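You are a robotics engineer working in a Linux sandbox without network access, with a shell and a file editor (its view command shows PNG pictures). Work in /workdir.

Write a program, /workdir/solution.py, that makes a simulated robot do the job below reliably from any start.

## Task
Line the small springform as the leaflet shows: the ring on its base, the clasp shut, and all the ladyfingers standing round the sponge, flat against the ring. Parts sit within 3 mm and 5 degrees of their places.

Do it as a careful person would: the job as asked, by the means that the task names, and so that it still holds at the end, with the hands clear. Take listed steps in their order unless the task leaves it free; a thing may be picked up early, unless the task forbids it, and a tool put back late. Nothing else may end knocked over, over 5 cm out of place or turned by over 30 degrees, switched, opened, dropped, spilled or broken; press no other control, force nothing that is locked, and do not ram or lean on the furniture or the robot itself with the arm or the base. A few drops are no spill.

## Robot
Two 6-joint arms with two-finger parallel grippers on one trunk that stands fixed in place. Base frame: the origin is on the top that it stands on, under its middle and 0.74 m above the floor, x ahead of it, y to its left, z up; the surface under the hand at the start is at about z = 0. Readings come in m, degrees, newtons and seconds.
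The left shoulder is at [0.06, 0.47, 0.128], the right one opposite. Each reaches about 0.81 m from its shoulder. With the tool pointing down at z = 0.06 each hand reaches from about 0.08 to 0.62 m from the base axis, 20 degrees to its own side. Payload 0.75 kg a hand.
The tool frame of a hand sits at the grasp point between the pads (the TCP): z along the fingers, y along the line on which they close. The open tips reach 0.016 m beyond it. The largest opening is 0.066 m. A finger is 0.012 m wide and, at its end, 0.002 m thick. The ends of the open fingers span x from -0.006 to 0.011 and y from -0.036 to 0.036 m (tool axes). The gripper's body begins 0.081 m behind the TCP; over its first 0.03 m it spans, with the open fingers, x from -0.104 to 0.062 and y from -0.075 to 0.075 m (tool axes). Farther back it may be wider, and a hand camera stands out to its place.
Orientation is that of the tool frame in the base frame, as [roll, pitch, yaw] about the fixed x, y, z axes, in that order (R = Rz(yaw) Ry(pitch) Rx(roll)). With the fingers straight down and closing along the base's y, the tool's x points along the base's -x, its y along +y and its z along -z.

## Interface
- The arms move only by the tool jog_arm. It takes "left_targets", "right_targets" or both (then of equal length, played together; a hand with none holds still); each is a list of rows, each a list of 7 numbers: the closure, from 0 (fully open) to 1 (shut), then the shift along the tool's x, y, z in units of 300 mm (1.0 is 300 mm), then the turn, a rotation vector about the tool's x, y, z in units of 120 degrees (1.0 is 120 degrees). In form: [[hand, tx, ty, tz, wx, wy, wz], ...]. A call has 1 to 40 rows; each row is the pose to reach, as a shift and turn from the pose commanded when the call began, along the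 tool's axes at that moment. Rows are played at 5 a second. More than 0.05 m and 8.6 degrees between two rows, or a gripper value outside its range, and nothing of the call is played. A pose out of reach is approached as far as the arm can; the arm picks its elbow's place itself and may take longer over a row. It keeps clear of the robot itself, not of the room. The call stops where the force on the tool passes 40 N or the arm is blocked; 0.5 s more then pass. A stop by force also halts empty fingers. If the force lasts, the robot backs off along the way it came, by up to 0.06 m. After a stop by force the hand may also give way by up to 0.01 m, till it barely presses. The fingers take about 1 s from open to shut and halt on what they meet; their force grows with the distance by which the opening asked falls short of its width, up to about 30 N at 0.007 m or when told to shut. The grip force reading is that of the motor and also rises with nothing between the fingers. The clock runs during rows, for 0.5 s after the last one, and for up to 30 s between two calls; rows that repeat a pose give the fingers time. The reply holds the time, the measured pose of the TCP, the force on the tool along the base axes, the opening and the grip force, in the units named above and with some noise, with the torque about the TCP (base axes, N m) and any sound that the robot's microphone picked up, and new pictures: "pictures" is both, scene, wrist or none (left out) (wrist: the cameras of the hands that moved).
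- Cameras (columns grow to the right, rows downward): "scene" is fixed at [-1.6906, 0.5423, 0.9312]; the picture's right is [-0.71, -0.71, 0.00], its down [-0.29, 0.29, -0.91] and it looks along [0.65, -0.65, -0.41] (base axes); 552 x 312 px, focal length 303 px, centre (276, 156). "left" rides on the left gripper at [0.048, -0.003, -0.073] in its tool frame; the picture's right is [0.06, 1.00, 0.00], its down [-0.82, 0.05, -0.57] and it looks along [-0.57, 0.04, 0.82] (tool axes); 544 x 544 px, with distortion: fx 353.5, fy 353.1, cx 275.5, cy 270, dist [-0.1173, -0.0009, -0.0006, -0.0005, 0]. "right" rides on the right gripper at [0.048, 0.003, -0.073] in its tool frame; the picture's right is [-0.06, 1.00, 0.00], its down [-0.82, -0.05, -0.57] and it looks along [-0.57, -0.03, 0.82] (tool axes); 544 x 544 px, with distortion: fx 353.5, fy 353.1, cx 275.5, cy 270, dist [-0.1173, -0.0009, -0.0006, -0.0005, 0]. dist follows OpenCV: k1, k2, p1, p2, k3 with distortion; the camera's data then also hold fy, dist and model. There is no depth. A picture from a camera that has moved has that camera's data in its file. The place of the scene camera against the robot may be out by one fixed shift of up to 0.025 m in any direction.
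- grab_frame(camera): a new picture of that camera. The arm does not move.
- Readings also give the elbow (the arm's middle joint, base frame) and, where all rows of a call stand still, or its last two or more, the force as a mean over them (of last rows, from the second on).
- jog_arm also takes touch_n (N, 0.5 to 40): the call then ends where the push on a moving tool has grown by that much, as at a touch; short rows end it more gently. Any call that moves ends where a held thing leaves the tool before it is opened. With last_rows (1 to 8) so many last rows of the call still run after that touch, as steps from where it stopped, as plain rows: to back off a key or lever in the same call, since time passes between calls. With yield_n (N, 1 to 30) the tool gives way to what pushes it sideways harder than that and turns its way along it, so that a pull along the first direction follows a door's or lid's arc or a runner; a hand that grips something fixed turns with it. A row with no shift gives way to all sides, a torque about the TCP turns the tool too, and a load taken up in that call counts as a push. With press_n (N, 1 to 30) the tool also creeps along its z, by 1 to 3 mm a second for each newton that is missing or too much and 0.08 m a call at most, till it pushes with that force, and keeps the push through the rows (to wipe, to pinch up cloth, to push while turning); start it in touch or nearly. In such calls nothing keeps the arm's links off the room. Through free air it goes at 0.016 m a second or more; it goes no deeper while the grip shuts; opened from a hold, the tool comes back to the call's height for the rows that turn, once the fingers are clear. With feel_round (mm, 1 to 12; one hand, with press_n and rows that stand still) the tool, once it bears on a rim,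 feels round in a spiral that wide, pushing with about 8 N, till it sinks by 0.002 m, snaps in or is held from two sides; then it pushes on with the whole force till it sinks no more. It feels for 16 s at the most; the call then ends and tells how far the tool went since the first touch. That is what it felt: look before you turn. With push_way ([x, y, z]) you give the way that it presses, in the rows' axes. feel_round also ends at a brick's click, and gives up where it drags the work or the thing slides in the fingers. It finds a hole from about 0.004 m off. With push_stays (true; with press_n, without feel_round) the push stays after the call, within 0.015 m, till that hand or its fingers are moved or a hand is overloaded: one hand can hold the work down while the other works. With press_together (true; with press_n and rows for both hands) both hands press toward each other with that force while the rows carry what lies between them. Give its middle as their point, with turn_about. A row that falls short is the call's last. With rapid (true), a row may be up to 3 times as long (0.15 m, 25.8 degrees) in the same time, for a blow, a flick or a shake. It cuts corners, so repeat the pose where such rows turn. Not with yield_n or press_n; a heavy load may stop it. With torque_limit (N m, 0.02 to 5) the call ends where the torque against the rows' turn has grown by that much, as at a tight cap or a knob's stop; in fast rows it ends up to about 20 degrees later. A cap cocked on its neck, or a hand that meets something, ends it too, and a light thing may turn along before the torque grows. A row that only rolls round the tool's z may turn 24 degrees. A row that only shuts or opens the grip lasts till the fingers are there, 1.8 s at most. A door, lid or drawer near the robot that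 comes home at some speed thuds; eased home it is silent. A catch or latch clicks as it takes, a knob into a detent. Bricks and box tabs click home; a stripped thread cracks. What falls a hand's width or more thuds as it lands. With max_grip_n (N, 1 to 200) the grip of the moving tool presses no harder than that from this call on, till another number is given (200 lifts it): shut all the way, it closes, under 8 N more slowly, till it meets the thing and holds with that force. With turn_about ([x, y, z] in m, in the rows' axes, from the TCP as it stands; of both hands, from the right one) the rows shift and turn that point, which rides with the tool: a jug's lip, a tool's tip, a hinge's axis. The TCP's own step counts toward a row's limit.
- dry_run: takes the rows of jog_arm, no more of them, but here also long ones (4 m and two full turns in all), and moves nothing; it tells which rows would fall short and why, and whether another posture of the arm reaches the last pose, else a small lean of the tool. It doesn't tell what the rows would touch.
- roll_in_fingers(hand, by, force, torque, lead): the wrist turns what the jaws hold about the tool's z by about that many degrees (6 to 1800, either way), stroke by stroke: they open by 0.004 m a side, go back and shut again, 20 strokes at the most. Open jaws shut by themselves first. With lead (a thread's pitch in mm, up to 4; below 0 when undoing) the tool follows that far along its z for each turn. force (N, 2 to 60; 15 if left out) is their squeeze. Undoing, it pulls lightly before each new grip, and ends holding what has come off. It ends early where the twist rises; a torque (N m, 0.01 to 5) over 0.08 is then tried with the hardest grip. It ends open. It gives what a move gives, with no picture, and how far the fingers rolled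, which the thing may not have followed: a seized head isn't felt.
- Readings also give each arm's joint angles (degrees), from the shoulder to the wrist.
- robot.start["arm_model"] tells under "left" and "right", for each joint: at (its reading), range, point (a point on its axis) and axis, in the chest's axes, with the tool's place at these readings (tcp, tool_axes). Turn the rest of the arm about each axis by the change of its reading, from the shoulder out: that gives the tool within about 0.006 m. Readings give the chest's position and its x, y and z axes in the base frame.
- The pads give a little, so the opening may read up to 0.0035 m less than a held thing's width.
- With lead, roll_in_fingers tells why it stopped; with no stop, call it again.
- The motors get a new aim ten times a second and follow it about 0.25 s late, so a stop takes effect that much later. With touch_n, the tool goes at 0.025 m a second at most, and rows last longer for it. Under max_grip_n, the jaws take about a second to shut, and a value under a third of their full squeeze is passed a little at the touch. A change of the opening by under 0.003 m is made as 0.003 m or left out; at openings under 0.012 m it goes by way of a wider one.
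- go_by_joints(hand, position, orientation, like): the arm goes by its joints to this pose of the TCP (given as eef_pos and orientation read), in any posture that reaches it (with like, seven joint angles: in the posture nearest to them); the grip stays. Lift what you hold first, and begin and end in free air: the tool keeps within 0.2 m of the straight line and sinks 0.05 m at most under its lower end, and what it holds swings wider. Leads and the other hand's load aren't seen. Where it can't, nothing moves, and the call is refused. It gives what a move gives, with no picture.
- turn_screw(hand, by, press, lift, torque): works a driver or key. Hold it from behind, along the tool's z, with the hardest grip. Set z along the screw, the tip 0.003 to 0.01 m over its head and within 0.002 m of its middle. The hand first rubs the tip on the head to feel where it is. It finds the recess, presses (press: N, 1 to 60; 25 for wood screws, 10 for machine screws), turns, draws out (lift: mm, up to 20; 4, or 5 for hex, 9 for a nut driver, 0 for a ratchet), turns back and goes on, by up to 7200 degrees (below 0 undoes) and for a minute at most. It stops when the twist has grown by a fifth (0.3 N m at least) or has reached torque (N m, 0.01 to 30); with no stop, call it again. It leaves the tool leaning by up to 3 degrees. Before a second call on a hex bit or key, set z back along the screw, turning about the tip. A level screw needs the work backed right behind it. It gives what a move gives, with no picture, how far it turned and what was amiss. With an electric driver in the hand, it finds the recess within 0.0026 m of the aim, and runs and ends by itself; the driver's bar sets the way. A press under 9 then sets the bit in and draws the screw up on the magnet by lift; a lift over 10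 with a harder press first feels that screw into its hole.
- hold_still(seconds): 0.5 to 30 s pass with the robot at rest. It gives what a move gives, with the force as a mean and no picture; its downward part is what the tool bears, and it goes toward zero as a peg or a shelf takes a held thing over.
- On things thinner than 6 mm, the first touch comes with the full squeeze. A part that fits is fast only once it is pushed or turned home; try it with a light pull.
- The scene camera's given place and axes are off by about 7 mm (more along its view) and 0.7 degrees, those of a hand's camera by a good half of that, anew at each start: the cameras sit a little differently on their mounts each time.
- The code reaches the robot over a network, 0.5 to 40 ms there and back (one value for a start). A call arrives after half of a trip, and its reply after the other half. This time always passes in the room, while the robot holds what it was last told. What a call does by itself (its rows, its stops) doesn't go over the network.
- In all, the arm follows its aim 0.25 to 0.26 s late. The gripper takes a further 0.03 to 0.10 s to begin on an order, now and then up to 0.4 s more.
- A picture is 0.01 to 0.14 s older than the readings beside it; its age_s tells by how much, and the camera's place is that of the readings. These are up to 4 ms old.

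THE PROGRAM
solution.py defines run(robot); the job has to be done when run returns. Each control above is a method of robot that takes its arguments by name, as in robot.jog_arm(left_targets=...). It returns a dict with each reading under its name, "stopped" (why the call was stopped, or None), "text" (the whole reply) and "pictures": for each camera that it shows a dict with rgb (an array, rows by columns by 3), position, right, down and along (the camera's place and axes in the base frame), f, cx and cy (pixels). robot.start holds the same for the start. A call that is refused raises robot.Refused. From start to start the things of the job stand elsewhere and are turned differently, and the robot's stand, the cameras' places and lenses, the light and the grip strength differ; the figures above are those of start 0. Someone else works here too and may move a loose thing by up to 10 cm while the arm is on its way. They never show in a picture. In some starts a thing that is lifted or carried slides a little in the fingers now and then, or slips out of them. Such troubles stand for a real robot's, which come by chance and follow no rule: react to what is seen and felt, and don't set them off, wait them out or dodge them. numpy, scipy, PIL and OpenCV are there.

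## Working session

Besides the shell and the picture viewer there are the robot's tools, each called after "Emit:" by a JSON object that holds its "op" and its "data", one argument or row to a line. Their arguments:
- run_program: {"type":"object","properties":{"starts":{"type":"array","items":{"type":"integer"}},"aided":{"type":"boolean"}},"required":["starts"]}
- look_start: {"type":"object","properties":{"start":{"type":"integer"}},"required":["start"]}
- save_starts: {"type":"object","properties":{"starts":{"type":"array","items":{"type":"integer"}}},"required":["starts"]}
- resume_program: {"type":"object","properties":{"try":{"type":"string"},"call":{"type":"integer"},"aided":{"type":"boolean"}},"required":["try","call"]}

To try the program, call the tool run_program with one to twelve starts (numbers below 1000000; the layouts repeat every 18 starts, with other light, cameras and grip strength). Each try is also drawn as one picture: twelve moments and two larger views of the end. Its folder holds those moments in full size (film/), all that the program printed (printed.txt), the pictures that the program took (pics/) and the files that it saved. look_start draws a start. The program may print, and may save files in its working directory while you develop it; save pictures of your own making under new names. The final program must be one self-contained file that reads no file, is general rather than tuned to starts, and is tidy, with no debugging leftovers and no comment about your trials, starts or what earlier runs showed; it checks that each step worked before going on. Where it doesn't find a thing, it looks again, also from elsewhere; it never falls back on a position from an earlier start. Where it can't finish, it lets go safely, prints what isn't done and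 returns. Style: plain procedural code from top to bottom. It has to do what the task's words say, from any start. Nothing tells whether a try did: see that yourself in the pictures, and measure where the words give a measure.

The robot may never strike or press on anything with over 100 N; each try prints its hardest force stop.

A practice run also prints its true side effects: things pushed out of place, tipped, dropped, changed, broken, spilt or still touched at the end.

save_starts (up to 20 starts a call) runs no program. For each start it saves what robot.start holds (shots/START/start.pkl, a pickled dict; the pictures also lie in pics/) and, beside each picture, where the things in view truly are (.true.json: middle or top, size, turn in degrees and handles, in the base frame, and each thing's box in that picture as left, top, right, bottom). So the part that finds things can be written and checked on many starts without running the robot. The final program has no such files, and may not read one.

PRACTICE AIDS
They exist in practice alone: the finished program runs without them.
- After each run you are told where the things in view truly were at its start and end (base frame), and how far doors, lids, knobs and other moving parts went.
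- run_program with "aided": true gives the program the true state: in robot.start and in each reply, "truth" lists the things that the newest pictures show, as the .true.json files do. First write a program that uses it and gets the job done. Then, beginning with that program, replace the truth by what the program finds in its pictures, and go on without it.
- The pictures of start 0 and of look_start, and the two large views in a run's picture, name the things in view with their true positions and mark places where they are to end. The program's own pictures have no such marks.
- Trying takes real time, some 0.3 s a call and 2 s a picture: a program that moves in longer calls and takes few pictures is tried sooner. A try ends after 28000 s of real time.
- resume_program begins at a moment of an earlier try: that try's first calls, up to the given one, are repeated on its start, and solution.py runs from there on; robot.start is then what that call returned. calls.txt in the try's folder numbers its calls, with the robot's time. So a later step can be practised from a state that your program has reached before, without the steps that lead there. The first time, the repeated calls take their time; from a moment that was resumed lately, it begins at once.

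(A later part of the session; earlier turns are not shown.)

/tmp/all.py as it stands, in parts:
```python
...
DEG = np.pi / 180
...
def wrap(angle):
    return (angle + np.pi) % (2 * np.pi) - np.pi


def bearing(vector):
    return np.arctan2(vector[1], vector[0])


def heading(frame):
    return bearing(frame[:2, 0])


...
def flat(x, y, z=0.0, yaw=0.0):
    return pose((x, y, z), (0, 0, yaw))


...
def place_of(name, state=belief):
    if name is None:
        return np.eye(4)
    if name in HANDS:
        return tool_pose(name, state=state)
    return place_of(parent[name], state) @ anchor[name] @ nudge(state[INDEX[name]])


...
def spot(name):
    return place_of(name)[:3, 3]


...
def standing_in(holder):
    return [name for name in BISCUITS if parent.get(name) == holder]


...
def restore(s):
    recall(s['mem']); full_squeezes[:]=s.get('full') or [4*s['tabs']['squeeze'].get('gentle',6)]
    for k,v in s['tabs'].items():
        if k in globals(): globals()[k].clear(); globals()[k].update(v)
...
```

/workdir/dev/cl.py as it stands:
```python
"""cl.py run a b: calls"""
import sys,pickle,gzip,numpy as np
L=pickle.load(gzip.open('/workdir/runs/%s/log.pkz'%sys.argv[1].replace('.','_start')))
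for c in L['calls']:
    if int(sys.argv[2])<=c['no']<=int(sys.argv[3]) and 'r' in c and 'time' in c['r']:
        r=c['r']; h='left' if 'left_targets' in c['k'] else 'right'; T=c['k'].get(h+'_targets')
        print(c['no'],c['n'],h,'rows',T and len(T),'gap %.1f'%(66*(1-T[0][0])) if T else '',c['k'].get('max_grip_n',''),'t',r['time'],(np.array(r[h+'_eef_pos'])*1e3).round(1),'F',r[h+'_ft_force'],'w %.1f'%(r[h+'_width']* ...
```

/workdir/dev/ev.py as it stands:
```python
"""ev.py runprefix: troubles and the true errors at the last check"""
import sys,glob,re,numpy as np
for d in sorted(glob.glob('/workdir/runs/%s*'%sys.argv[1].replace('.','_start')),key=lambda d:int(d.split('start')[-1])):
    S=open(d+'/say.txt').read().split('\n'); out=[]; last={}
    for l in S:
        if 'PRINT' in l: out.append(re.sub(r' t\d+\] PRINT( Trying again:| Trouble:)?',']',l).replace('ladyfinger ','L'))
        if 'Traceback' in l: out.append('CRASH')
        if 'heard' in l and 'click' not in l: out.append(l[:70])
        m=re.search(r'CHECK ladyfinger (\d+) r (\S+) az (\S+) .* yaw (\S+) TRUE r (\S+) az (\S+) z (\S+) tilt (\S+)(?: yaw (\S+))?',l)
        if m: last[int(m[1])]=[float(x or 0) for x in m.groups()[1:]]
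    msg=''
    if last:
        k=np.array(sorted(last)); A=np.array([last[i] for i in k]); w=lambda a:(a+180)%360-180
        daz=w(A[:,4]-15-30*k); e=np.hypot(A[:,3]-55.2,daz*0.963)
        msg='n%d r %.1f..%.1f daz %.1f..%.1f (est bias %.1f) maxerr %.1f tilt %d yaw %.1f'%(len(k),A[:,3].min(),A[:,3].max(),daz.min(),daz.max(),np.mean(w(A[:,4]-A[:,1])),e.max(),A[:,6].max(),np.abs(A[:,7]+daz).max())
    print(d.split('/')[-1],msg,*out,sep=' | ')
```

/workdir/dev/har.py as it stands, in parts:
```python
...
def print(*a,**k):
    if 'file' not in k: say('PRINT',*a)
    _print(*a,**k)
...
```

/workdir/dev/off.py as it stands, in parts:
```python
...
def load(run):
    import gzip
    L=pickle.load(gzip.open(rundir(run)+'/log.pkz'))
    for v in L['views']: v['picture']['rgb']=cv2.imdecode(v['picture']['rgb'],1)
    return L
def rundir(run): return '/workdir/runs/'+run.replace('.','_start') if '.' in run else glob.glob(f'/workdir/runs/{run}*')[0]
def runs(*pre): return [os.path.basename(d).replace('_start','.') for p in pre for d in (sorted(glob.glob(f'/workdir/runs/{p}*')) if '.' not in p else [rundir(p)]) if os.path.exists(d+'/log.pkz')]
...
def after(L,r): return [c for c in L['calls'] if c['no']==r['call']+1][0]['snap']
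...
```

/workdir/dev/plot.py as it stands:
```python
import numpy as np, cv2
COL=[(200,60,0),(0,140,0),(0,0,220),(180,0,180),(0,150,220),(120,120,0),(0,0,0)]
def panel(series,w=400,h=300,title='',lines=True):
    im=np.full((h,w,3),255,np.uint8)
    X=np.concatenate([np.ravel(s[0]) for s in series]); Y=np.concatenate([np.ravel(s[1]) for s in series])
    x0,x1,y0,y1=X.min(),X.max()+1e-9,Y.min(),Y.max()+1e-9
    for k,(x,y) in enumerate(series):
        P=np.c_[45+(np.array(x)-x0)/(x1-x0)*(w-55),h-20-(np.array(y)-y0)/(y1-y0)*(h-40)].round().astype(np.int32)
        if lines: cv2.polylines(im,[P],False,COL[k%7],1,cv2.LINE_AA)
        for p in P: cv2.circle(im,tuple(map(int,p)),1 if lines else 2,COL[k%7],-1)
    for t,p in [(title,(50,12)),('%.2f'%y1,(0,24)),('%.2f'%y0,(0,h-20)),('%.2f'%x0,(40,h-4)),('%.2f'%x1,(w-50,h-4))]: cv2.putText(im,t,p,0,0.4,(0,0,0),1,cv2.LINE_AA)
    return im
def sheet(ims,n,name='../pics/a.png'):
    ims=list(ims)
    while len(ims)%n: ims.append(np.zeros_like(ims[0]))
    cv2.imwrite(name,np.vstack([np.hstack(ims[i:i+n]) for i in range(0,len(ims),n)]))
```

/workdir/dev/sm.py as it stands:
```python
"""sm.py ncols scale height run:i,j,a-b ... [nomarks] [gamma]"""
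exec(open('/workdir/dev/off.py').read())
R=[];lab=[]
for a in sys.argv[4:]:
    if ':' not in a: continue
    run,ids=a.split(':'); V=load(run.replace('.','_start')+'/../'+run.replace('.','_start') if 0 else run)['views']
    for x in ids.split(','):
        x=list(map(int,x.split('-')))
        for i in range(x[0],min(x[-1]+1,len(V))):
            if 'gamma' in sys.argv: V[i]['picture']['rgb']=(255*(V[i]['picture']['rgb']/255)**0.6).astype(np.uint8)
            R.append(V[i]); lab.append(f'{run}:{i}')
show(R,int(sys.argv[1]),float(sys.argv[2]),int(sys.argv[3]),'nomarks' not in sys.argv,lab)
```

```bash
cd /workdir/dev; python3 ev.py 035 | sed 's/the right arm was stopped: the held thing left the tool/drop/g' | cut -c1-130; grep "CHECK ladyfinger 6\|at its place" ../runs/035_start45/say.txt | sed 's/CHECK ladyfinger//; s/ t[0-9]*\]   /]/' | cut -c1-150; grep "PRINT\|lever" ../runs/035_start44/say.txt | head -24 | cut -c1-130
```

```text
035_start43 | n12 r 53.9..55.9 daz -2.2..0.8 (est bias -0.3) maxerr 2.2 tilt 0 yaw 4.0 | [c16 v8] DROP ring 1 0.8 | [c19 v8] the l
035_start44 | n12 r 53.9..55.9 daz -0.5..2.7 (est bias 1.5) maxerr 2.7 tilt 0 yaw 4.0 | [c9 v5] the ring has been moved | [c24 v11
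035_start45 | n12 r 53.6..56.7 daz -0.6..3.7 (est bias 1.7) maxerr 3.7 tilt 0 yaw 2.0 | [c16 v8] DROP ring 1 0.9 | [c19 v8] the le
035_start46 | n12 r 53.5..55.7 daz -2.3..0.9 (est bias -0.9) maxerr 2.3 tilt 0 yaw 4.0 | [c18 v9] DROP ring 2 0.8 | [c21 v9] the l
[c293 v97]  6 r 54.8 az -166.6 z 58.3 out 0.1 tang -0.1 yaw 1.6 TRUE r 54.9 az -165.5 z 59 tilt 1 yaw 0.5 dtool 1.1 0.1
[c295 v98]  6 r 55.1 az -166.5 z 55.3 out 0.2 tang -0.0 yaw 1.2 TRUE r 55.9 az -165.3 z 56 tilt 1 yaw 0.3 dtool 1.2 0.8
[c299 v99]  6 r 55.3 az -165.2 z 49.2 out -1.4 tang -0.1 yaw 4.6 TRUE r 54.6 az -163.4 z 49 tilt 0 yaw -1.6 dtool 1.6 -0.8
[c299 v99 t372] PRINT Trouble: ladyfinger 6 is not at its place
[c310 v101]  6 r 55.1 az -165.1 z 49.3 out 0.7 tang -0.6 yaw -0.1 TRUE r 55.6 az -163.3 z 50 tilt 2 yaw -0.7 dtool 1.7 0.5
[c313 v102]  6 r 54.8 az -165.1 z 49.1 out -1.3 tang -0.1 yaw 4.6 TRUE r 54.6 az -163.4 z 49 tilt 0 yaw -0.6 dtool 1.6 -0.2
[c313 v102 t385] PRINT Trouble: ladyfinger 6 is not at its place
[c324 v104]  6 r 54.9 az -164.9 z 49.0 out 0.3 tang -0.8 yaw -0.0 TRUE r 55.6 az -163.3 z 49 tilt 1 yaw -0.7 dtool 1.6 0.7
[c327 v105]  6 r 55.3 az -164.7 z 49.2 out -1.6 tang -0.1 yaw 5.4 TRUE r 55.6 az -163.3 z 49 tilt 0 yaw -0.7 dtool 1.4 0.2
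[c327 v105 t399] PRINT Trouble: ladyfinger 6 is not at its place
[c338 v107]  6 r 55.9 az -164.6 z 48.7 out 0.5 tang -0.1 yaw -0.1 TRUE r 56.6 az -163.1 z 49 tilt 1 yaw 0.1 dtool 1.4 0.7
[c341 v108]  6 r 55.2 az -165.0 z 49.1 out -1.8 tang -0.1 yaw 4.6 TRUE r 55.6 az -163.3 z 49 tilt 1 yaw 0.3 dtool 1.7 0.4
[c341 v108 t412] PRINT Trouble: ladyfinger 6 is not at its place
[c353 v110]  6 r 54.8 az -163.6 z 48.5 out -0.7 tang -0.4 yaw -1.0 TRUE r 55.4 az -162.3 z 49 tilt 0 yaw -0.7 dtool 1.3 0.7
[c356 v111]  6 r 55.5 az -163.8 z 49.2 out -1.7 tang -0.1 yaw 5.0 TRUE r 55.4 az -162.3 z 49 tilt 0 yaw -0.7 dtool 1.5 -0.0
[c356 v111 t428] PRINT Trouble: ladyfinger 6 is not at its place
[c367 v113]  6 r 54.7 az -162.5 z 48.6 out -0.4 tang -0.4 yaw -1.7 TRUE r 55.3 az -161.2 z 49 tilt 1 yaw -1.8 dtool 1.3 0.6
[c369 v114]  6 r 54.6 az -164.5 z 55.7 out 0.1 tang -0.3 yaw 0.2 TRUE r 55.6 az -163.3 z 56 tilt 1 yaw 0.3 dtool 1.2 0.9
[c372 v115]  6 r 54.3 az -166.0 z 54.6 out 0.1 tang -0.0 yaw 1.6 TRUE r 55.7 az -164.3 z 55 tilt 1 yaw 0.3 dtool 1.7 1.5
[c374 v116]  6 r 56.3 az -165.4 z 55.0 out -0.3 tang 0.0 yaw 0.7 TRUE r 57.7 az -164.0 z 55 tilt 0 yaw -0.0 dtool 1.4 1.4
[c377 v117]  6 r 54.4 az -165.0 z 55.4 out 0.1 tang 0.0 yaw 0.5 TRUE r 55.7 az -164.3 z 55 tilt 1 yaw 0.3 dtool 0.7 1.3
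[c380 v118]  6 r 54.0 az -165.1 z 53.4 out 0.4 tang -0.0 yaw 0.8 TRUE r 55.7 az -164.3 z 53 tilt 2 yaw 1.3 dtool 0.7 1.7
[c382 v119]  6 r 56.1 az -165.0 z 51.7 out -0.0 tang 0.0 yaw 0.6 TRUE r 57.7 az -164.0 z 51 tilt 1 yaw 1.0 dtool 1.0 1.6
[c386 v120]  6 r 55.7 az -165.2 z 49.1 out 0.0 tang 0.1 yaw -0.6 TRUE r 57.7 az -164.0 z 49 tilt 2 yaw 1.0 dtool 1.2 2.0
[c573 v186]  6 r 55.5 az -165.9 z 49.1 out 0.1 tang 0.4 yaw 0.5 TRUE r 56.7 az -164.1 z 49 tilt 0 yaw 1.1 dtool 2.1 -0.1
[c6 v4 t6]   fit lever OK n32 q1.00 chi1 d0.3 (12.0 -68.6 28.0 yaw -90.0 lean 0.0) ring
[c9 v5 t9] PRINT Trouble: the ring has been moved
[c14 v7 t15]   fit lever OK n32 q1.00 chi1 d0.4 (12.0 -68.5 28.0 yaw -90.2 lean 0.0) ring
[c24 v11 t24] PRINT DROP ring 1 0.9
[c27 v11 t30] PRINT Trouble: the left arm was stopped: the held thing left the tool
[c38 v15 t44]   fit lever FAIL n32 q0.38 chi0 d0.0 (12.0 -68.6 28.0 yaw 180.0 lean 0.0) ring
[c40 v16 t47]   fit lever OK n32 q0.94 chi0 d0.2 (12.0 -68.6 28.0 yaw -91.7 lean 0.0) ring
[c69 v27 t78]   fit lever OK n32 q1.00 chi1 d0.6 (12.0 -68.6 28.0 yaw -90.5 lean 0.0) ring
[c86 v30 t100]   fit lever OK n32 q1.00 chi1 d0.5 (12.0 -68.6 28.0 yaw -151.0 lean 0.0) ring
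[c103 v33 t125]   fit lever OK n32 q1.00 chi0 d0.2 (12.0 -68.6 28.0 yaw -174.4 lean 0.0) ring
[c114 v36 t142]   fit lever FAIL n32 q0.44 chi1 d0.0 (12.0 -68.6 28.0 yaw -174.0 lean 0.0) ring
[c116 v37 t144]   fit lever FAIL n32 q0.66 chi1 d0.0 (12.0 -68.6 28.0 yaw -174.0 lean 0.0) ring
[c118 v38 t147]   fit lever FAIL n32 q0.50 chi1 d0.0 (12.0 -68.6 28.0 yaw -174.0 lean 0.0) ring
[c120 v39 t151]   fit lever FAIL n32 q0.66 chi0 d0.0 (12.0 -68.6 28.0 yaw -176.0 lean 0.0) ring
[c122 v40 t156]   fit lever FAIL n32 q0.56 chi0 d0.0 (12.0 -68.6 28.0 yaw -176.0 lean 0.0) ring
[c122 v40 t156] PRINT Trouble: the clasp was not found
[c124 v41 t160]   fit lever FAIL n32 q0.53 chi1 d0.0 (12.0 -68.6 28.0 yaw -174.0 lean 0.0) ring
[c126 v42 t162]   fit lever FAIL n32 q0.56 chi1 d0.0 (12.0 -68.6 28.0 yaw -174.0 lean 0.0) ring
[c128 v43 t165]   fit lever FAIL n32 q0.50 chi2 d0.0 (12.0 -68.6 28.0 yaw -174.0 lean 0.0) ring
[c130 v44 t169]   fit lever FAIL n32 q0.69 chi1 d0.0 (12.0 -68.6 28.0 yaw -176.0 lean 0.0) ring
[c132 v45 t174]   fit lever FAIL n32 q0.59 chi1 d0.0 (12.0 -68.6 28.0 yaw -176.0 lean 0.0) ring
[c132 v45 t174] PRINT Trouble: the clasp was not found
[c134 v46 t177]   fit lever FAIL n32 q0.56 chi1 d0.0 (12.0 -68.6 28.0 yaw -174.0 lean 0.0) ring
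[c136 v47 t180]   fit lever OK n32 q0.75 chi0 d0.2 (12.0 -68.6 28.0 yaw -176.4 lean 0.0) ring
```

```bash
cd /workdir/dev && cat crop.py; python3 sm.py 4 0.7 400 035.44:33,36-38 035.45:99,102,105,120
```

```text
"""crop.py ncols size run:i[:name] ..."""
exec(open('/workdir/dev/off.py').read())
ims=[]; S=int(sys.argv[2]); Ls={}
for a in sys.argv[3:]:
    run,i,*nm=a.split(':'); L=Ls.setdefault(run,None) or load(run); Ls[run]=L; r=L['views'][int(i)]
    F=[f for f in r['fits'] if 'p' in f and (nm[0] if nm else 'lady') in f['name']]
    P=np.vstack([f['p'] for f in F]); c=(P.min(0)+P.max(0))/2; s=max(np.ptp(P,axis=0).max()*0.62,30); k=S/2/s
    M=np.array([[k,0,S/2-k*c[0]],[0,k,S/2-k*c[1]]]); im=cv2.warpAffine(r['picture']['rgb'][:,:,::-1],M,(S,S),flags=cv2.INTER_CUBIC)
    im=(255*(im/255)**0.7).astype(np.uint8)
    for f in F:
        for p,g in zip(f['p'],f['good']): cv2.circle(im,tuple(int(round(x)) for x in M@np.r_[p,1]),1,(0,255,0) if g else (0,0,255),-1)
    cv2.putText(im,a,(3,S-5),0,0.45,(0,255,255)); ims.append(im)
sheet(ims,int(sys.argv[1]),'/workdir/pics/a.png')
```

```bash
cd /workdir/dev && python3 crop.py 4 370 035.44:33:lever 035.44:36:lever 035.44:37:lever 035.44:38:lever "035.45:99:finger 6" "035.45:102:finger 6" "035.45:120:finger 6" "034.47:98:finger 8"; grep -E "^\[c(10[3-9]|11[0-6]|13[6-9]|14[0-9]) " ../runs/035_start44/say.txt | grep -v move | cut -c1-140; grep "^\[c299\|^\[c313" ../runs/035_start45/say.txt | grep "finger 6\|base" | cut -c1-140
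```

```text
[c103 v33 t125]   fit base OK n124 q0.95 chi4 d2.4 (302.0 80.5 -0.0 yaw -89.1 lean 0.0) 
[c103 v33 t125]   fit ring OK n158 q0.99 chi14 d1.2 (0.4 1.2 3.4 yaw -49.6 lean 0.0) base
[c103 v33 t125]   fit ring OK n159 q1.00 chi2 d0.4 (0.3 1.1 3.5 yaw -51.6 lean 0.0) base
[c103 v33 t125]   fit lever OK n32 q1.00 chi0 d0.2 (12.0 -68.6 28.0 yaw -174.4 lean 0.0) ring
[c106 v34 t130]   fit base OK n92 q0.99 chi1 d1.6 (302.7 81.3 -0.0 yaw -89.1 lean 0.0) 
[c106 v34 t130]   fit ring OK n78 q0.92 chi0 d0.0 (0.3 1.1 3.5 yaw -51.7 lean 0.0) base
[c108 v35 t131]   fit base OK n69 q0.99 chi0 d0.3 (302.7 81.0 -0.0 yaw -89.1 lean 0.0) 
[c108 v35 t131]   fit ring OK n70 q0.96 chi1 d0.1 (0.3 1.1 3.5 yaw -51.7 lean 0.0) base
[c110 v35 t135] !! None ['heard: click']
[c110 v35 t135] grip left (0,) {'rows': 6} w 20.7 f 32.8 F [-0.5, -0.2, 4.7]
[c111 v35 t136] grip left (36,) {} w 35.9 f 0.1 F [1.0, -1.2, 3.1]
[c114 v36 t142]   fit base OK n133 q0.95 chi9 d11.9 (312.9 83.4 -0.0 yaw -89.1 lean 0.0) 
[c114 v36 t142]   fit ring OK n171 q0.65 chi18 d1.4 (0.4 0.7 3.4 yaw -51.7 lean 0.0) base
[c114 v36 t142]   fit ring OK n171 q0.69 chi4 d0.4 (0.2 0.7 3.3 yaw -42.7 lean 0.0) base
[c114 v36 t142]   fit lever FAIL n32 q0.44 chi1 d0.0 (12.0 -68.6 28.0 yaw -174.0 lean 0.0) ring
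[c116 v37 t144]   fit base OK n115 q1.00 chi1 d1.7 (315.0 82.4 -0.0 yaw -89.1 lean 0.0) 
[c116 v37 t144]   fit ring OK n146 q0.60 chi6 d0.6 (0.3 0.6 3.4 yaw -51.6 lean 0.0) base
[c116 v37 t144]   fit ring OK n152 q0.59 chi3 d0.6 (0.2 0.0 3.3 yaw -43.6 lean 0.0) base
[c116 v37 t144]   fit lever FAIL n32 q0.66 chi1 d0.0 (12.0 -68.6 28.0 yaw -174.0 lean 0.0) ring
[c136 v47 t180]   fit base OK n111 q1.00 chi1 d0.7 (321.3 79.6 -0.0 yaw -88.5 lean 0.0) 
[c136 v47 t180]   fit ring OK n157 q0.59 chi2 d0.3 (-0.1 0.4 3.2 yaw -51.4 lean 0.1) base
[c136 v47 t180]   fit ring OK n158 q0.58 chi2 d0.6 (-0.1 -0.1 3.1 yaw -42.4 lean 0.1) base
[c136 v47 t180]   fit lever OK n32 q0.75 chi0 d0.2 (12.0 -68.6 28.0 yaw -176.4 lean 0.0) ring
[c139 v48 t184]   fit base OK n81 q0.91 chi12 d4.6 (323.1 81.0 0.0 yaw -88.5 lean 0.0) 
[c139 v48 t184]   fit ring OK n79 q0.95 chi19 d0.4 (-0.1 -0.2 3.1 yaw -42.3 lean 0.1) base
[c141 v49 t185]   fit base OK n67 q0.93 chi0 d0.2 (321.7 81.8 -0.0 yaw -88.7 lean 0.0) 
[c141 v49 t185]   fit ring OK n131 q0.98 chi1 d0.1 (-0.2 -0.1 3.1 yaw -42.3 lean 0.1) base
[c143 v49 t189] grip left (0,) {'rows': 6} w 21.1 f 32.7 F [-0.6, 1.3, 3.0]
[c144 v49 t190] grip left (36,) {} w 35.9 f 0.0 F [-1.6, 1.3, 2.1]
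[c147 v50 t196]   fit base OK n126 q0.97 chi14 d16.3 (333.6 90.1 -0.0 yaw -88.6 lean 0.0) 
[c147 v50 t196]   fit ring OK n161 q1.00 chi21 d1.7 (0.3 -0.6 3.2 yaw -42.4 lean 0.1) base
[c147 v50 t196]   fit ring OK n160 q1.00 chi2 d0.3 (0.3 -0.6 3.3 yaw -28.4 lean 0.1) base
[c147 v50 t196]   fit lever OK n32 q1.00 chi0 d0.5 (12.0 -68.6 28.0 yaw -179.7 lean 0.0) ring
[c149 v51 t197]   fit rack OK n307 q0.92 chi1 d2.0 (328.7 -211.7 0.0 yaw -81.1 lean 0.0) 
[c149 v51 t197]   fit rack FAIL n307 q0.39 chi1 d0.0 (314.0 -238.0 0.0 yaw -81.0 lean 0.0) 
[c149 v51 t197]   fit rack FAIL n309 q0.42 chi1 d0.0 (308.0 -206.0 0.0 yaw -81.0 lean 0.0) 
[c299 v99 t372]   fit base OK n98 q0.98 chi1 d0.5 (188.0 -25.5 0.1 yaw -88.7 lean 0.0) 
[c299 v99 t372]   fit ladyfinger 6 FAIL n46 q0.80 chi7 d0.0 (-54.6 -13.9 45.0 yaw 104.9 lean 0.1) ring
[c299 v99 t372]   fit ladyfinger 6 OK n47 q0.83 chi5 d0.7 (-54.2 -13.4 45.5 yaw -70.6 lean 1.4) ring
[c299 v99 t372]    CHECK ladyfinger 6 r 55.3 az -165.2 z 49.2 out -1.4 tang -0.1 yaw 4.6 TRUE r 54.6 az -163.4 z 49 tilt 0 yaw -1.6 dtool 1.
[c299 v99 t372] PRINT Trouble: ladyfinger 6 is not at its place
[c313 v102 t385]   fit base OK n94 q1.00 chi1 d0.5 (188.1 -25.8 0.1 yaw -88.7 lean 0.0) 
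[c313 v102 t385]   fit ladyfinger 6 OK n47 q0.83 chi4 d0.8 (-53.5 -13.8 45.8 yaw -72.5 lean 1.5) ring
[c313 v102 t385]   fit ladyfinger 6 OK n47 q0.81 chi2 d0.4 (-53.6 -13.4 45.4 yaw -70.5 lean 1.3) ring
[c313 v102 t385]    CHECK ladyfinger 6 r 54.8 az -165.1 z 49.1 out -1.3 tang -0.1 yaw 4.6 TRUE r 54.6 az -163.4 z 49 tilt 0 yaw -0.6 dtool 1
[c313 v102 t385] PRINT Trouble: ladyfinger 6 is not at its place
```

View /workdir/pics/a.png

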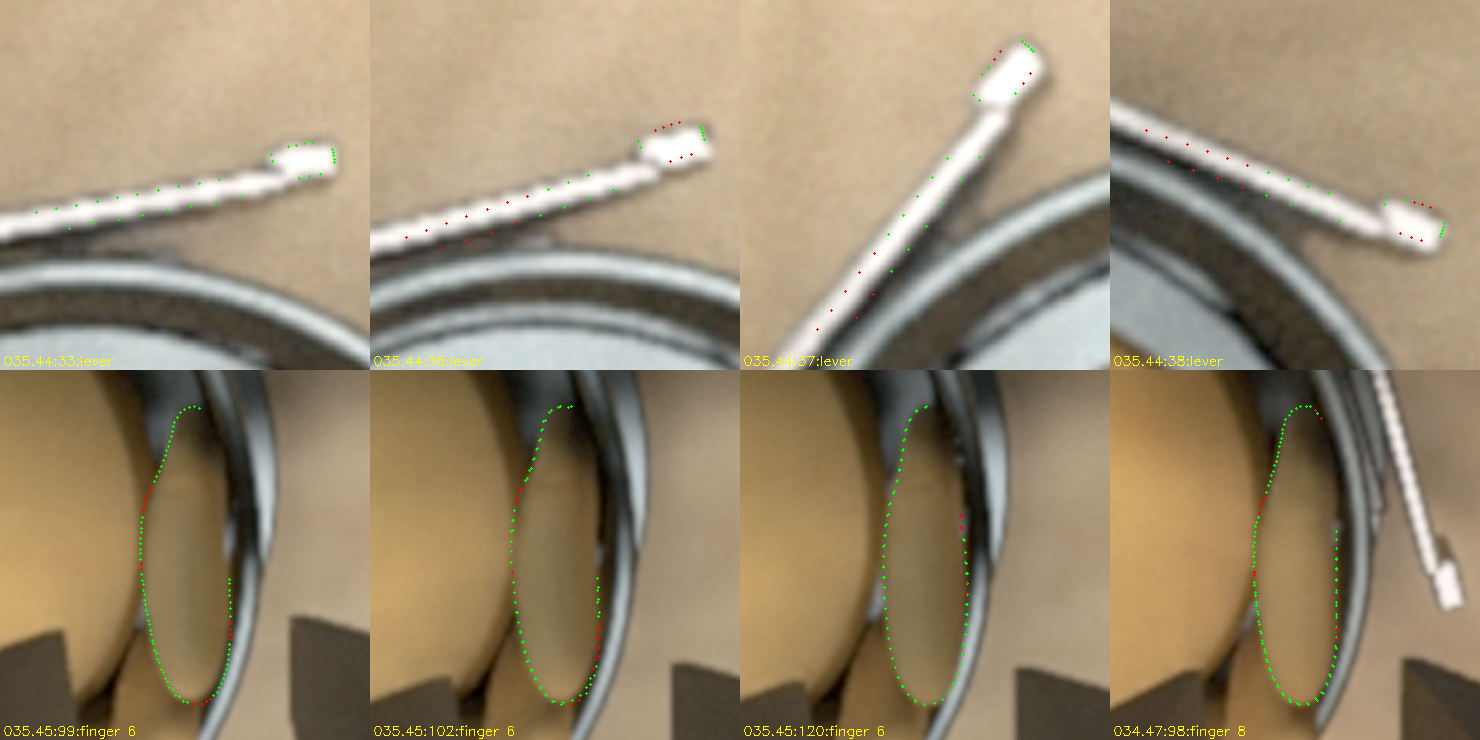

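```bash
cd /workdir/dev && cat > e15.py <<'E'
exec(open('/workdir/dev/off.py').read())
L=load('035.44')
for i in (33,35,36,37,47,48,50):
    print(i,[(t['name'][10:],t['centre'],t.get('yaw'),t.get('tilt'),t.get('now')) for t in L['views'][i]['truth'] if 'small pan' in t['name']])
E
python3 e15.py; python3 cl.py 035.44 107 113 | cut -c1-150; python3 crop.py 3 490 035.44:36:ring 035.44:37:ring 035.44:50:ring
```

```text
33 [('base', [0.317, 0.09, 0.015], -138.0, 0, None), ('ring', [0.318, 0.09, 0.029], -139.0, 0, None), ('clasp', [0.28, 0.153, 0.031], None, None, 4.9)]
35 [('base', [0.317, 0.09, 0.015], -138.0, 0, None), ('ring', [0.318, 0.09, 0.029], -139.0, 0, None), ('clasp', [0.28, 0.153, 0.031], None, None, 4.9)]
36 [('base', [0.329, 0.093, 0.015], -132.0, 0, None), ('ring', [0.329, 0.095, 0.029], -129.0, 0, None), ('clasp', [0.283, 0.149, 0.031], None, None, 0.0)]
37 [('base', [0.329, 0.093, 0.015], -132.0, 0, None), ('ring', [0.329, 0.095, 0.029], -129.0, 0, None), ('clasp', [0.283, 0.149, 0.031], None, None, 0.0)]
47 [('base', [0.329, 0.093, 0.015], -132.0, 0, None), ('ring', [0.329, 0.095, 0.029], -129.0, 0, None), ('clasp', [0.283, 0.149, 0.031], None, None, 0.0)]
48 [('base', [0.329, 0.093, 0.015], -132.0, 0, None), ('ring', [0.329, 0.095, 0.029], -129.0, 0, None), ('clasp', [0.283, 0.149, 0.031], None, None, 0.0)]
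50 [('base', [0.342, 0.103, 0.015], -124.0, 0, None), ('ring', [0.341, 0.102, 0.029], -117.0, 0, None), ('clasp', [0.285, 0.145, 0.031], None, None, 0.0)]
107 jog_arm left rows 4 gap 42.0  t 131.4 [298.7 153.7  71.9] F [1.9, 0.6, 2.9] w 42.1 0.1 ["left joints allow a turn about the tool's z of: [70.0, -2
109 jog_arm left rows 5 gap 42.0  t 133.0 [298.2 153.1  45.1] F [0.2, -0.6, 3.3] w 42.1 0.0 ["left joints allow a turn about the tool's z of: [70.0, -
110 jog_arm left rows 6 gap 0.0 200.0 t 135.1 [297.1 153.1  44.4] F [-0.5, -0.2, 4.7] w 20.7 32.8 ["left joints allow a turn about the tool's z of: [7
111 jog_arm left rows 2 gap 36.0 200.0 t 136.2 [297.6 153.2  44.2] F [1.0, -1.2, 3.1] w 35.9 0.1 ["left joints allow a turn about the tool's z of: [70
112 jog_arm left rows 8 gap 36.0  t 138.4 [297.7 154.1 133.1] F [0.2, -0.4, -4.9] w 35.9 0.1 ["left joints allow a turn about the tool's z of: [70.0, 
113 jog_arm left rows 15 gap 66.0  t 141.9 [305.8  95.6 201.4] F [-7.9, 12.3, -4.8] w 65.9 0.1 ["left joints allow a turn about the tool's z of: [170.
```

View /workdir/pics/a.png

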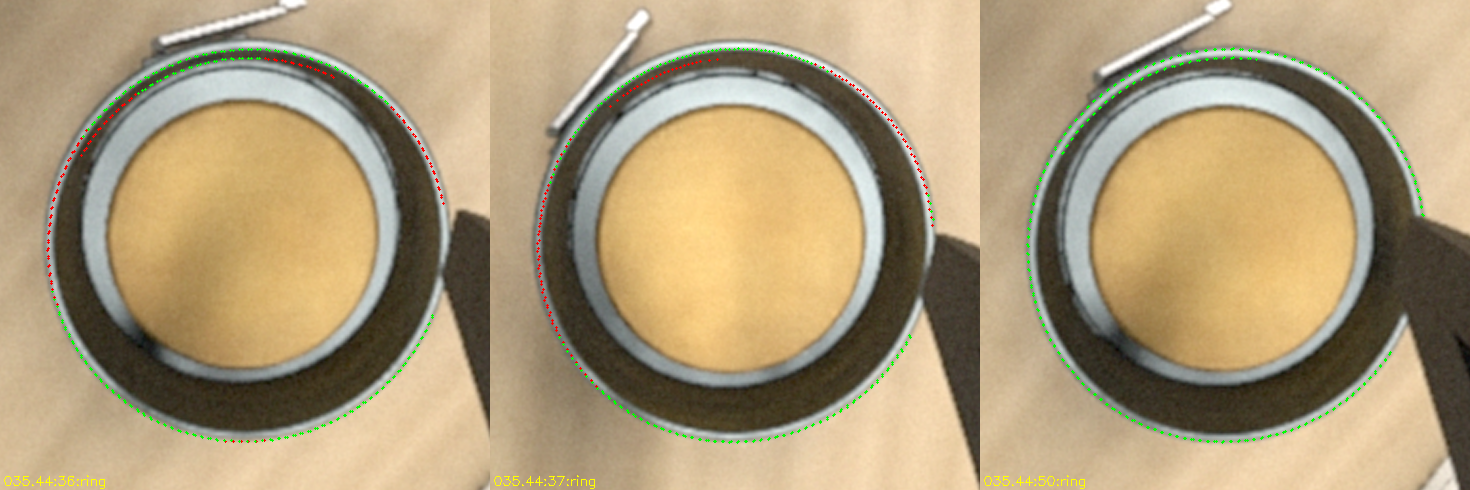

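```bash
cd /workdir/dev && cat > e16.py <<'E'
exec(open('/workdir/dev/off.py').read())
import gzip
O=[]
for run_ in runs('031','032','033.41','033.42','033.46','034','035',*sys.argv[1:]):
    L=pickle.load(gzip.open(rundir(run_)+'/log.pkz')); T={}; rows=[]
    for v in L['views']:
        for t in v['truth'] or []: T[t['name']]=t
        if v['hand']!='right' or 'lever' not in v['snap']['mem'][2]: continue
        restore(after(L,v)); B=[t for t in v['truth'] if t['name']=='ladyfinger']
        lin=standing_in('ring')
        if len(lin)==12 and len(B)==12:
            P=np.array([spot(n)[:2] for n in lin]); P0=P.mean(0); Q=np.array([t['centre'][:2] for t in B])*1000; Q0=Q.mean(0)
            a=np.angle(np.mean(np.exp(12j*(np.arctan2(*(P-P0).T[::-1])-heading(place_of('ring'))-15*DEG))))/12/DEG
            yaw=T['small pan ring']['yaw']*DEG
            b=np.angle(np.mean(np.exp(12j*(np.arctan2(*(Q-Q0).T[::-1])-yaw-15*DEG))))/12/DEG
            c=np.array(T['small pan clasp']['centre'][:2])*1000; r=np.array(T['small pan ring']['centre'][:2])*1000; bs=np.array(T['small pan base']['centre'][:2])*1000
            R=flat(0,0,0,yaw)[:2,:2]; Re=place_of('ring')[:2,:2]
            rows=[a,b,b-a,wrap(bearing(c-r)-yaw)/DEG+100,*((r-bs)@R),*((spot('ring')-spot('base'))[:2]@Re),*((Q0-bs)@R),*((Q0-r)@R),T['small pan ring']['yaw']-y0]
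        if not lin: y0=T['small pan ring']['yaw']
    if rows: O.append(rows); print(run_,np.round(rows,1))
print('est true bias claspaz | ring-base true, est | lining-base, lining-ring | turn'); print(np.mean(O,0),np.std(O,0),sep='\n')
E
python3 e16.py
```

```text
032.24 [-0.7 -0.1  0.6 -0.8  0.   0.  -0.9  2.3 -0.7  0.  -0.7  0.   0. ]
032.34 [-1.   0.7  1.7 -0.5 -0.7 -0.7 -2.2  0.9 -0.6 -0.1  0.1  0.6  0. ]
032.35 [-0.   0.3  0.3 -0.3  0.   0.   0.5  0.4 -0.  -0.2 -0.  -0.2 -1. ]
032.36 [ 0.  -0.1 -0.1 -1.4 -0.2 -1.4 -1.8  1.4 -0.6 -0.8 -0.5  0.6  0. ]
032.37 [ 0.2 -0.3 -0.4 -0.5  0.   0.  -3.2  1.   0.2 -0.   0.2 -0.   1. ]
032.38 [-0.3  0.7  1.  -1.3  1.4 -0.2 -2.5  0.9 -0.6  0.2 -2.   0.4  0. ]
032.39 [ 0.1 -0.3 -0.3 -1.4  1.4 -0.3 -1.4  1.6 -0.4  0.2 -1.8  0.5  0. ]
032.40 [ 0.1 -0.  -0.1 -1.4  0.7 -0.7 -0.1  1.3 -0.4  0.2 -1.1  0.9  0. ]
033.41 [-0.   0.5  0.5 -0.9  0.   0.   1.2  0.2  0.2 -0.2  0.2 -0.2  0. ]
033.42 [ 0.1 -0.2 -0.4 -0.7  0.   0.   1.2  0.2  0.  -0.2  0.  -0.2  1. ]
034.47 [-0.2 -0.9 -0.6 -0.4 -2.1 -0.7  1.2  0.  -1.1  0.3  1.   1.   1. ]
034.48 [-0.1  0.9  1.  -0.3  0.8 -0.6  1.2 -0.3  0.2  0.1 -0.6  0.8  0. ]
034.49 [    0.3    -9.1    -9.4    -1.      0.4    -0.9     0.8    -0.   -599.3 -1327.2  -599.8 -1326.3     0. ]
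034.50 [-0.1  0.1  0.2 -0.5  0.1 -1.4  1.6 -0.3 -0.4 -0.6 -0.5  0.8  0. ]
034.51 [-0.3  0.5  0.8 -0.4  0.6 -0.8  1.3 -0.5  0.1  0.4 -0.5  1.2  0. ]
034.52 [ 0.1  1.1  1.   0.3 -0.8 -0.6  1.1  0.7 -0.2 -0.3  0.6  0.3  0. ]
034.53 [-0.   0.7  0.7 -0.4  0.6 -0.8  1.3 -0.2  0.  -0.4 -0.5  0.5  0. ]
034.54 [-0.1  1.   1.   0.2 -0.8 -0.6  1.2  0.   0.  -0.8  0.8 -0.2  0. ]
035.43 [-0.4 -0.7 -0.3 -1.  -0.4 -1.4  1.5 -0.2  0.2  0.3  0.6  1.7  0. ]
035.44 [ 0.   1.5  1.5 -0.2  0.   0.   1.2 -0.5 -0.1  0.1 -0.1  0.1  0. ]
035.45 [-0.2  1.5  1.7 -0.3 -1.8 -0.8  0.7 -0.7 -1.1  0.   0.7  0.9  0. ]
035.46 [-0.1 -0.9 -0.9 -0.6 -0.8 -0.6  1.6 -0.  -0.1  0.1  0.7  0.7  1. ]
est true bias claspaz | ring-base true, est | lining-base, lining-ring | turn
[ -0.11  -0.14  -0.03  -0.63  -0.07  -0.57   0.25   0.38 -27.49 -60.4  -27.42 -59.83   0.14]
[  0.29   2.08   2.18   0.48   0.86   0.45   1.47   0.77 124.79 276.44 124.9  276.37   0.46]
```

```bash
cd /workdir/dev && for r in 035_start45 034_start54 034_start52; do grep "fit ring\|fit lever\|fit base" ../runs/$r/say.txt | awk '/fit ring/{n=NR} {a[NR]=$0} END{for(i=n-15;i<=n+1;i++) print a[i]}' | cut -c1-110; echo; done
```

```text
[c132 v42 t170]   fit base OK n150 q1.00 chi5 d25.6 (187.8 -30.2 -0.0 yaw -88.0 lean 0.0) 
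[c132 v42 t170]   fit ring OK n150 q1.00 chi11 d1.3 (0.4 -1.2 3.6 yaw -24.4 lean 0.0) base
[c132 v42 t170]   fit ring OK n150 q1.00 chi1 d0.2 (0.4 -1.2 3.7 yaw -26.9 lean 0.0) base
[c132 v42 t170]   fit lever OK n30 q1.00 chi5 d0.7 (12.0 -68.5 28.0 yaw 179.6 lean 0.0) ring
[c134 v43 t172]   fit base OK n133 q1.00 chi0 d0.7 (188.7 -31.5 -0.0 yaw -88.0 lean 0.0) 
[c134 v43 t172]   fit ring OK n134 q0.98 chi10 d0.8 (0.3 -1.1 3.8 yaw -27.0 lean 0.0) base
[c134 v43 t172]   fit lever OK n32 q1.00 chi1 d0.2 (12.0 -68.5 28.0 yaw 179.7 lean 0.0) ring
[c136 v44 t176]   fit base OK n150 q0.93 chi0 d1.3 (188.3 -32.9 -0.0 yaw -88.2 lean 0.0) 
[c136 v44 t176]   fit ring OK n140 q0.99 chi6 d0.6 (0.2 -1.0 3.8 yaw -27.0 lean 0.0) base
[c136 v44 t176]   fit lever OK n30 q1.00 chi0 d0.2 (12.0 -68.5 28.0 yaw 179.7 lean 0.0) ring
[c150 v47 t193]   fit base OK n88 q1.00 chi3 d6.1 (187.6 -32.1 -0.0 yaw -88.5 lean 0.0) 
[c150 v47 t193]   fit ring OK n100 q0.93 chi4 d1.1 (0.2 -0.9 3.8 yaw -27.0 lean 0.0) base
[c152 v48 t197]   fit base OK n160 q0.99 chi2 d1.5 (187.8 -31.9 -0.0 yaw -88.6 lean 0.0) 
[c152 v48 t197]   fit ring OK n158 q0.93 chi25 d1.6 (0.3 -0.9 3.7 yaw -27.0 lean 0.1) base
[c154 v49 t202]   fit base OK n82 q0.95 chi2 d1.9 (187.4 -31.2 0.0 yaw -88.6 lean 0.0) 
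[c154 v49 t202]   fit ring OK n76 q0.88 chi6 d0.2 (0.3 -0.9 3.6 yaw -27.0 lean 0.1) base
[c165 v53 t213]   fit base OK n117 q0.93 chi2 d1.9 (187.5 -30.6 0.1 yaw -88.6 lean 0.0) 

[c92 v34 t124]   fit base OK n52 q0.94 chi1 d0.6 (366.3 87.1 0.0 yaw -84.5 lean 0.0) 
[c92 v34 t124]   fit ring OK n52 q1.00 chi1 d0.0 (-1.1 0.6 3.3 yaw -39.4 lean 0.1) base
[c105 v35 t144]   fit base OK n86 q0.87 chi11 d4.2 (159.1 -89.1 0.1 yaw -84.5 lean 0.0) 
[c105 v35 t144]   fit ring OK n82 q0.82 chi5 d2.1 (0.4 -0.8 3.3 yaw -39.4 lean 0.1) base
[c109 v36 t154]   fit base OK n150 q1.00 chi6 d26.6 (155.8 -86.4 0.1 yaw -84.4 lean 0.0) 
[c109 v36 t154]   fit ring OK n150 q0.93 chi12 d1.4 (0.5 -0.8 3.3 yaw -39.4 lean 0.1) base
[c109 v36 t154]   fit ring OK n150 q0.93 chi1 d0.2 (0.5 -0.9 3.4 yaw -44.9 lean 0.1) base
[c109 v36 t154]   fit lever OK n32 q0.91 chi1 d0.3 (12.0 -68.6 28.0 yaw 179.7 lean 0.0) ring
[c111 v37 t156]   fit base OK n109 q0.99 chi2 d0.9 (156.5 -88.1 0.1 yaw -84.6 lean 0.0) 
[c111 v37 t156]   fit ring OK n158 q0.95 chi6 d0.6 (0.7 -0.9 3.5 yaw -44.8 lean 0.1) base
[c111 v37 t156]   fit lever OK n32 q1.00 chi1 d0.1 (12.0 -68.6 28.0 yaw 179.7 lean 0.0) ring
[c114 v38 t162]   fit base OK n150 q1.00 chi1 d2.4 (157.2 -87.7 0.1 yaw -84.3 lean 0.0) 
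[c114 v38 t162]   fit ring OK n150 q1.00 chi7 d0.6 (0.8 -0.9 3.5 yaw -44.8 lean 0.1) base
[c114 v38 t162]   fit lever FAIL n27 q0.67 chi3 d0.0 (12.0 -68.6 28.0 yaw 179.8 lean 0.0) ring
[c116 v39 t165]   fit base OK n126 q1.00 chi1 d1.9 (157.3 -86.8 0.1 yaw -84.1 lean 0.0) 
[c116 v39 t165]   fit ring OK n140 q0.96 chi3 d0.5 (0.8 -0.9 3.6 yaw -44.9 lean 0.1) base
[c116 v39 t165]   fit lever OK n31 q0.94 chi2 d0.3 (12.0 -68.6 28.0 yaw 179.7 lean 0.0) ring

[c66 v23 t87]   fit lever OK n32 q1.00 chi4 d0.5 (12.0 -68.7 28.0 yaw -179.6 lean 0.0) ring
[c70 v24 t94]   fit base OK n91 q0.93 chi1 d1.2 (301.4 46.7 -0.0 yaw -89.4 lean 0.0) 
[c70 v24 t94]   fit ring OK n60 q0.93 chi4 d0.3 (0.1 1.2 3.2 yaw -37.9 lean 0.0) base
[c72 v25 t95]   fit base OK n61 q0.92 chi0 d0.2 (300.0 46.3 -0.0 yaw -89.5 lean 0.0) 
[c72 v25 t95]   fit ring OK n55 q0.96 chi0 d0.0 (0.1 1.2 3.2 yaw -37.9 lean 0.0) base
[c82 v26 t110]   fit base OK n97 q0.82 chi1 d2.3 (211.7 -78.5 0.0 yaw -88.9 lean 0.0) 
[c82 v26 t110]   fit ring OK n92 q0.89 chi4 d1.8 (1.2 -0.1 3.1 yaw -37.9 lean 0.0) base
[c86 v27 t120]   fit base OK n131 q0.91 chi2 d7.4 (212.4 -78.8 -0.0 yaw -89.1 lean 0.0) 
[c86 v27 t120]   fit ring OK n177 q1.00 chi7 d0.9 (1.3 0.0 3.2 yaw -37.9 lean 0.0) base
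[c86 v27 t120]   fit ring OK n177 q1.00 chi1 d0.2 (1.3 0.0 3.2 yaw -34.9 lean 0.0) base
[c86 v27 t120]   fit lever OK n32 q1.00 chi1 d0.3 (12.0 -68.6 28.0 yaw -179.9 lean 0.0) ring
[c88 v28 t125]   fit base OK n150 q1.00 chi1 d2.5 (212.6 -78.7 -0.0 yaw -88.2 lean 0.0) 
[c88 v28 t125]   fit ring OK n142 q0.99 chi13 d0.9 (1.2 0.0 3.3 yaw -34.9 lean 0.0) base
[c88 v28 t125]   fit lever OK n29 q1.00 chi4 d0.9 (12.0 -68.6 28.0 yaw -180.0 lean 0.0) ring
[c90 v29 t127]   fit base OK n150 q1.00 chi1 d0.8 (212.0 -77.6 -0.0 yaw -88.6 lean 0.0) 
[c90 v29 t127]   fit ring OK n150 q1.00 chi10 d0.7 (1.2 0.0 3.4 yaw -35.4 lean 0.0) base
[c90 v29 t127]   fit lever OK n28 q1.00 chi1 d0.3 (12.0 -68.6 28.0 yaw 180.0 lean 0.0) ring
```

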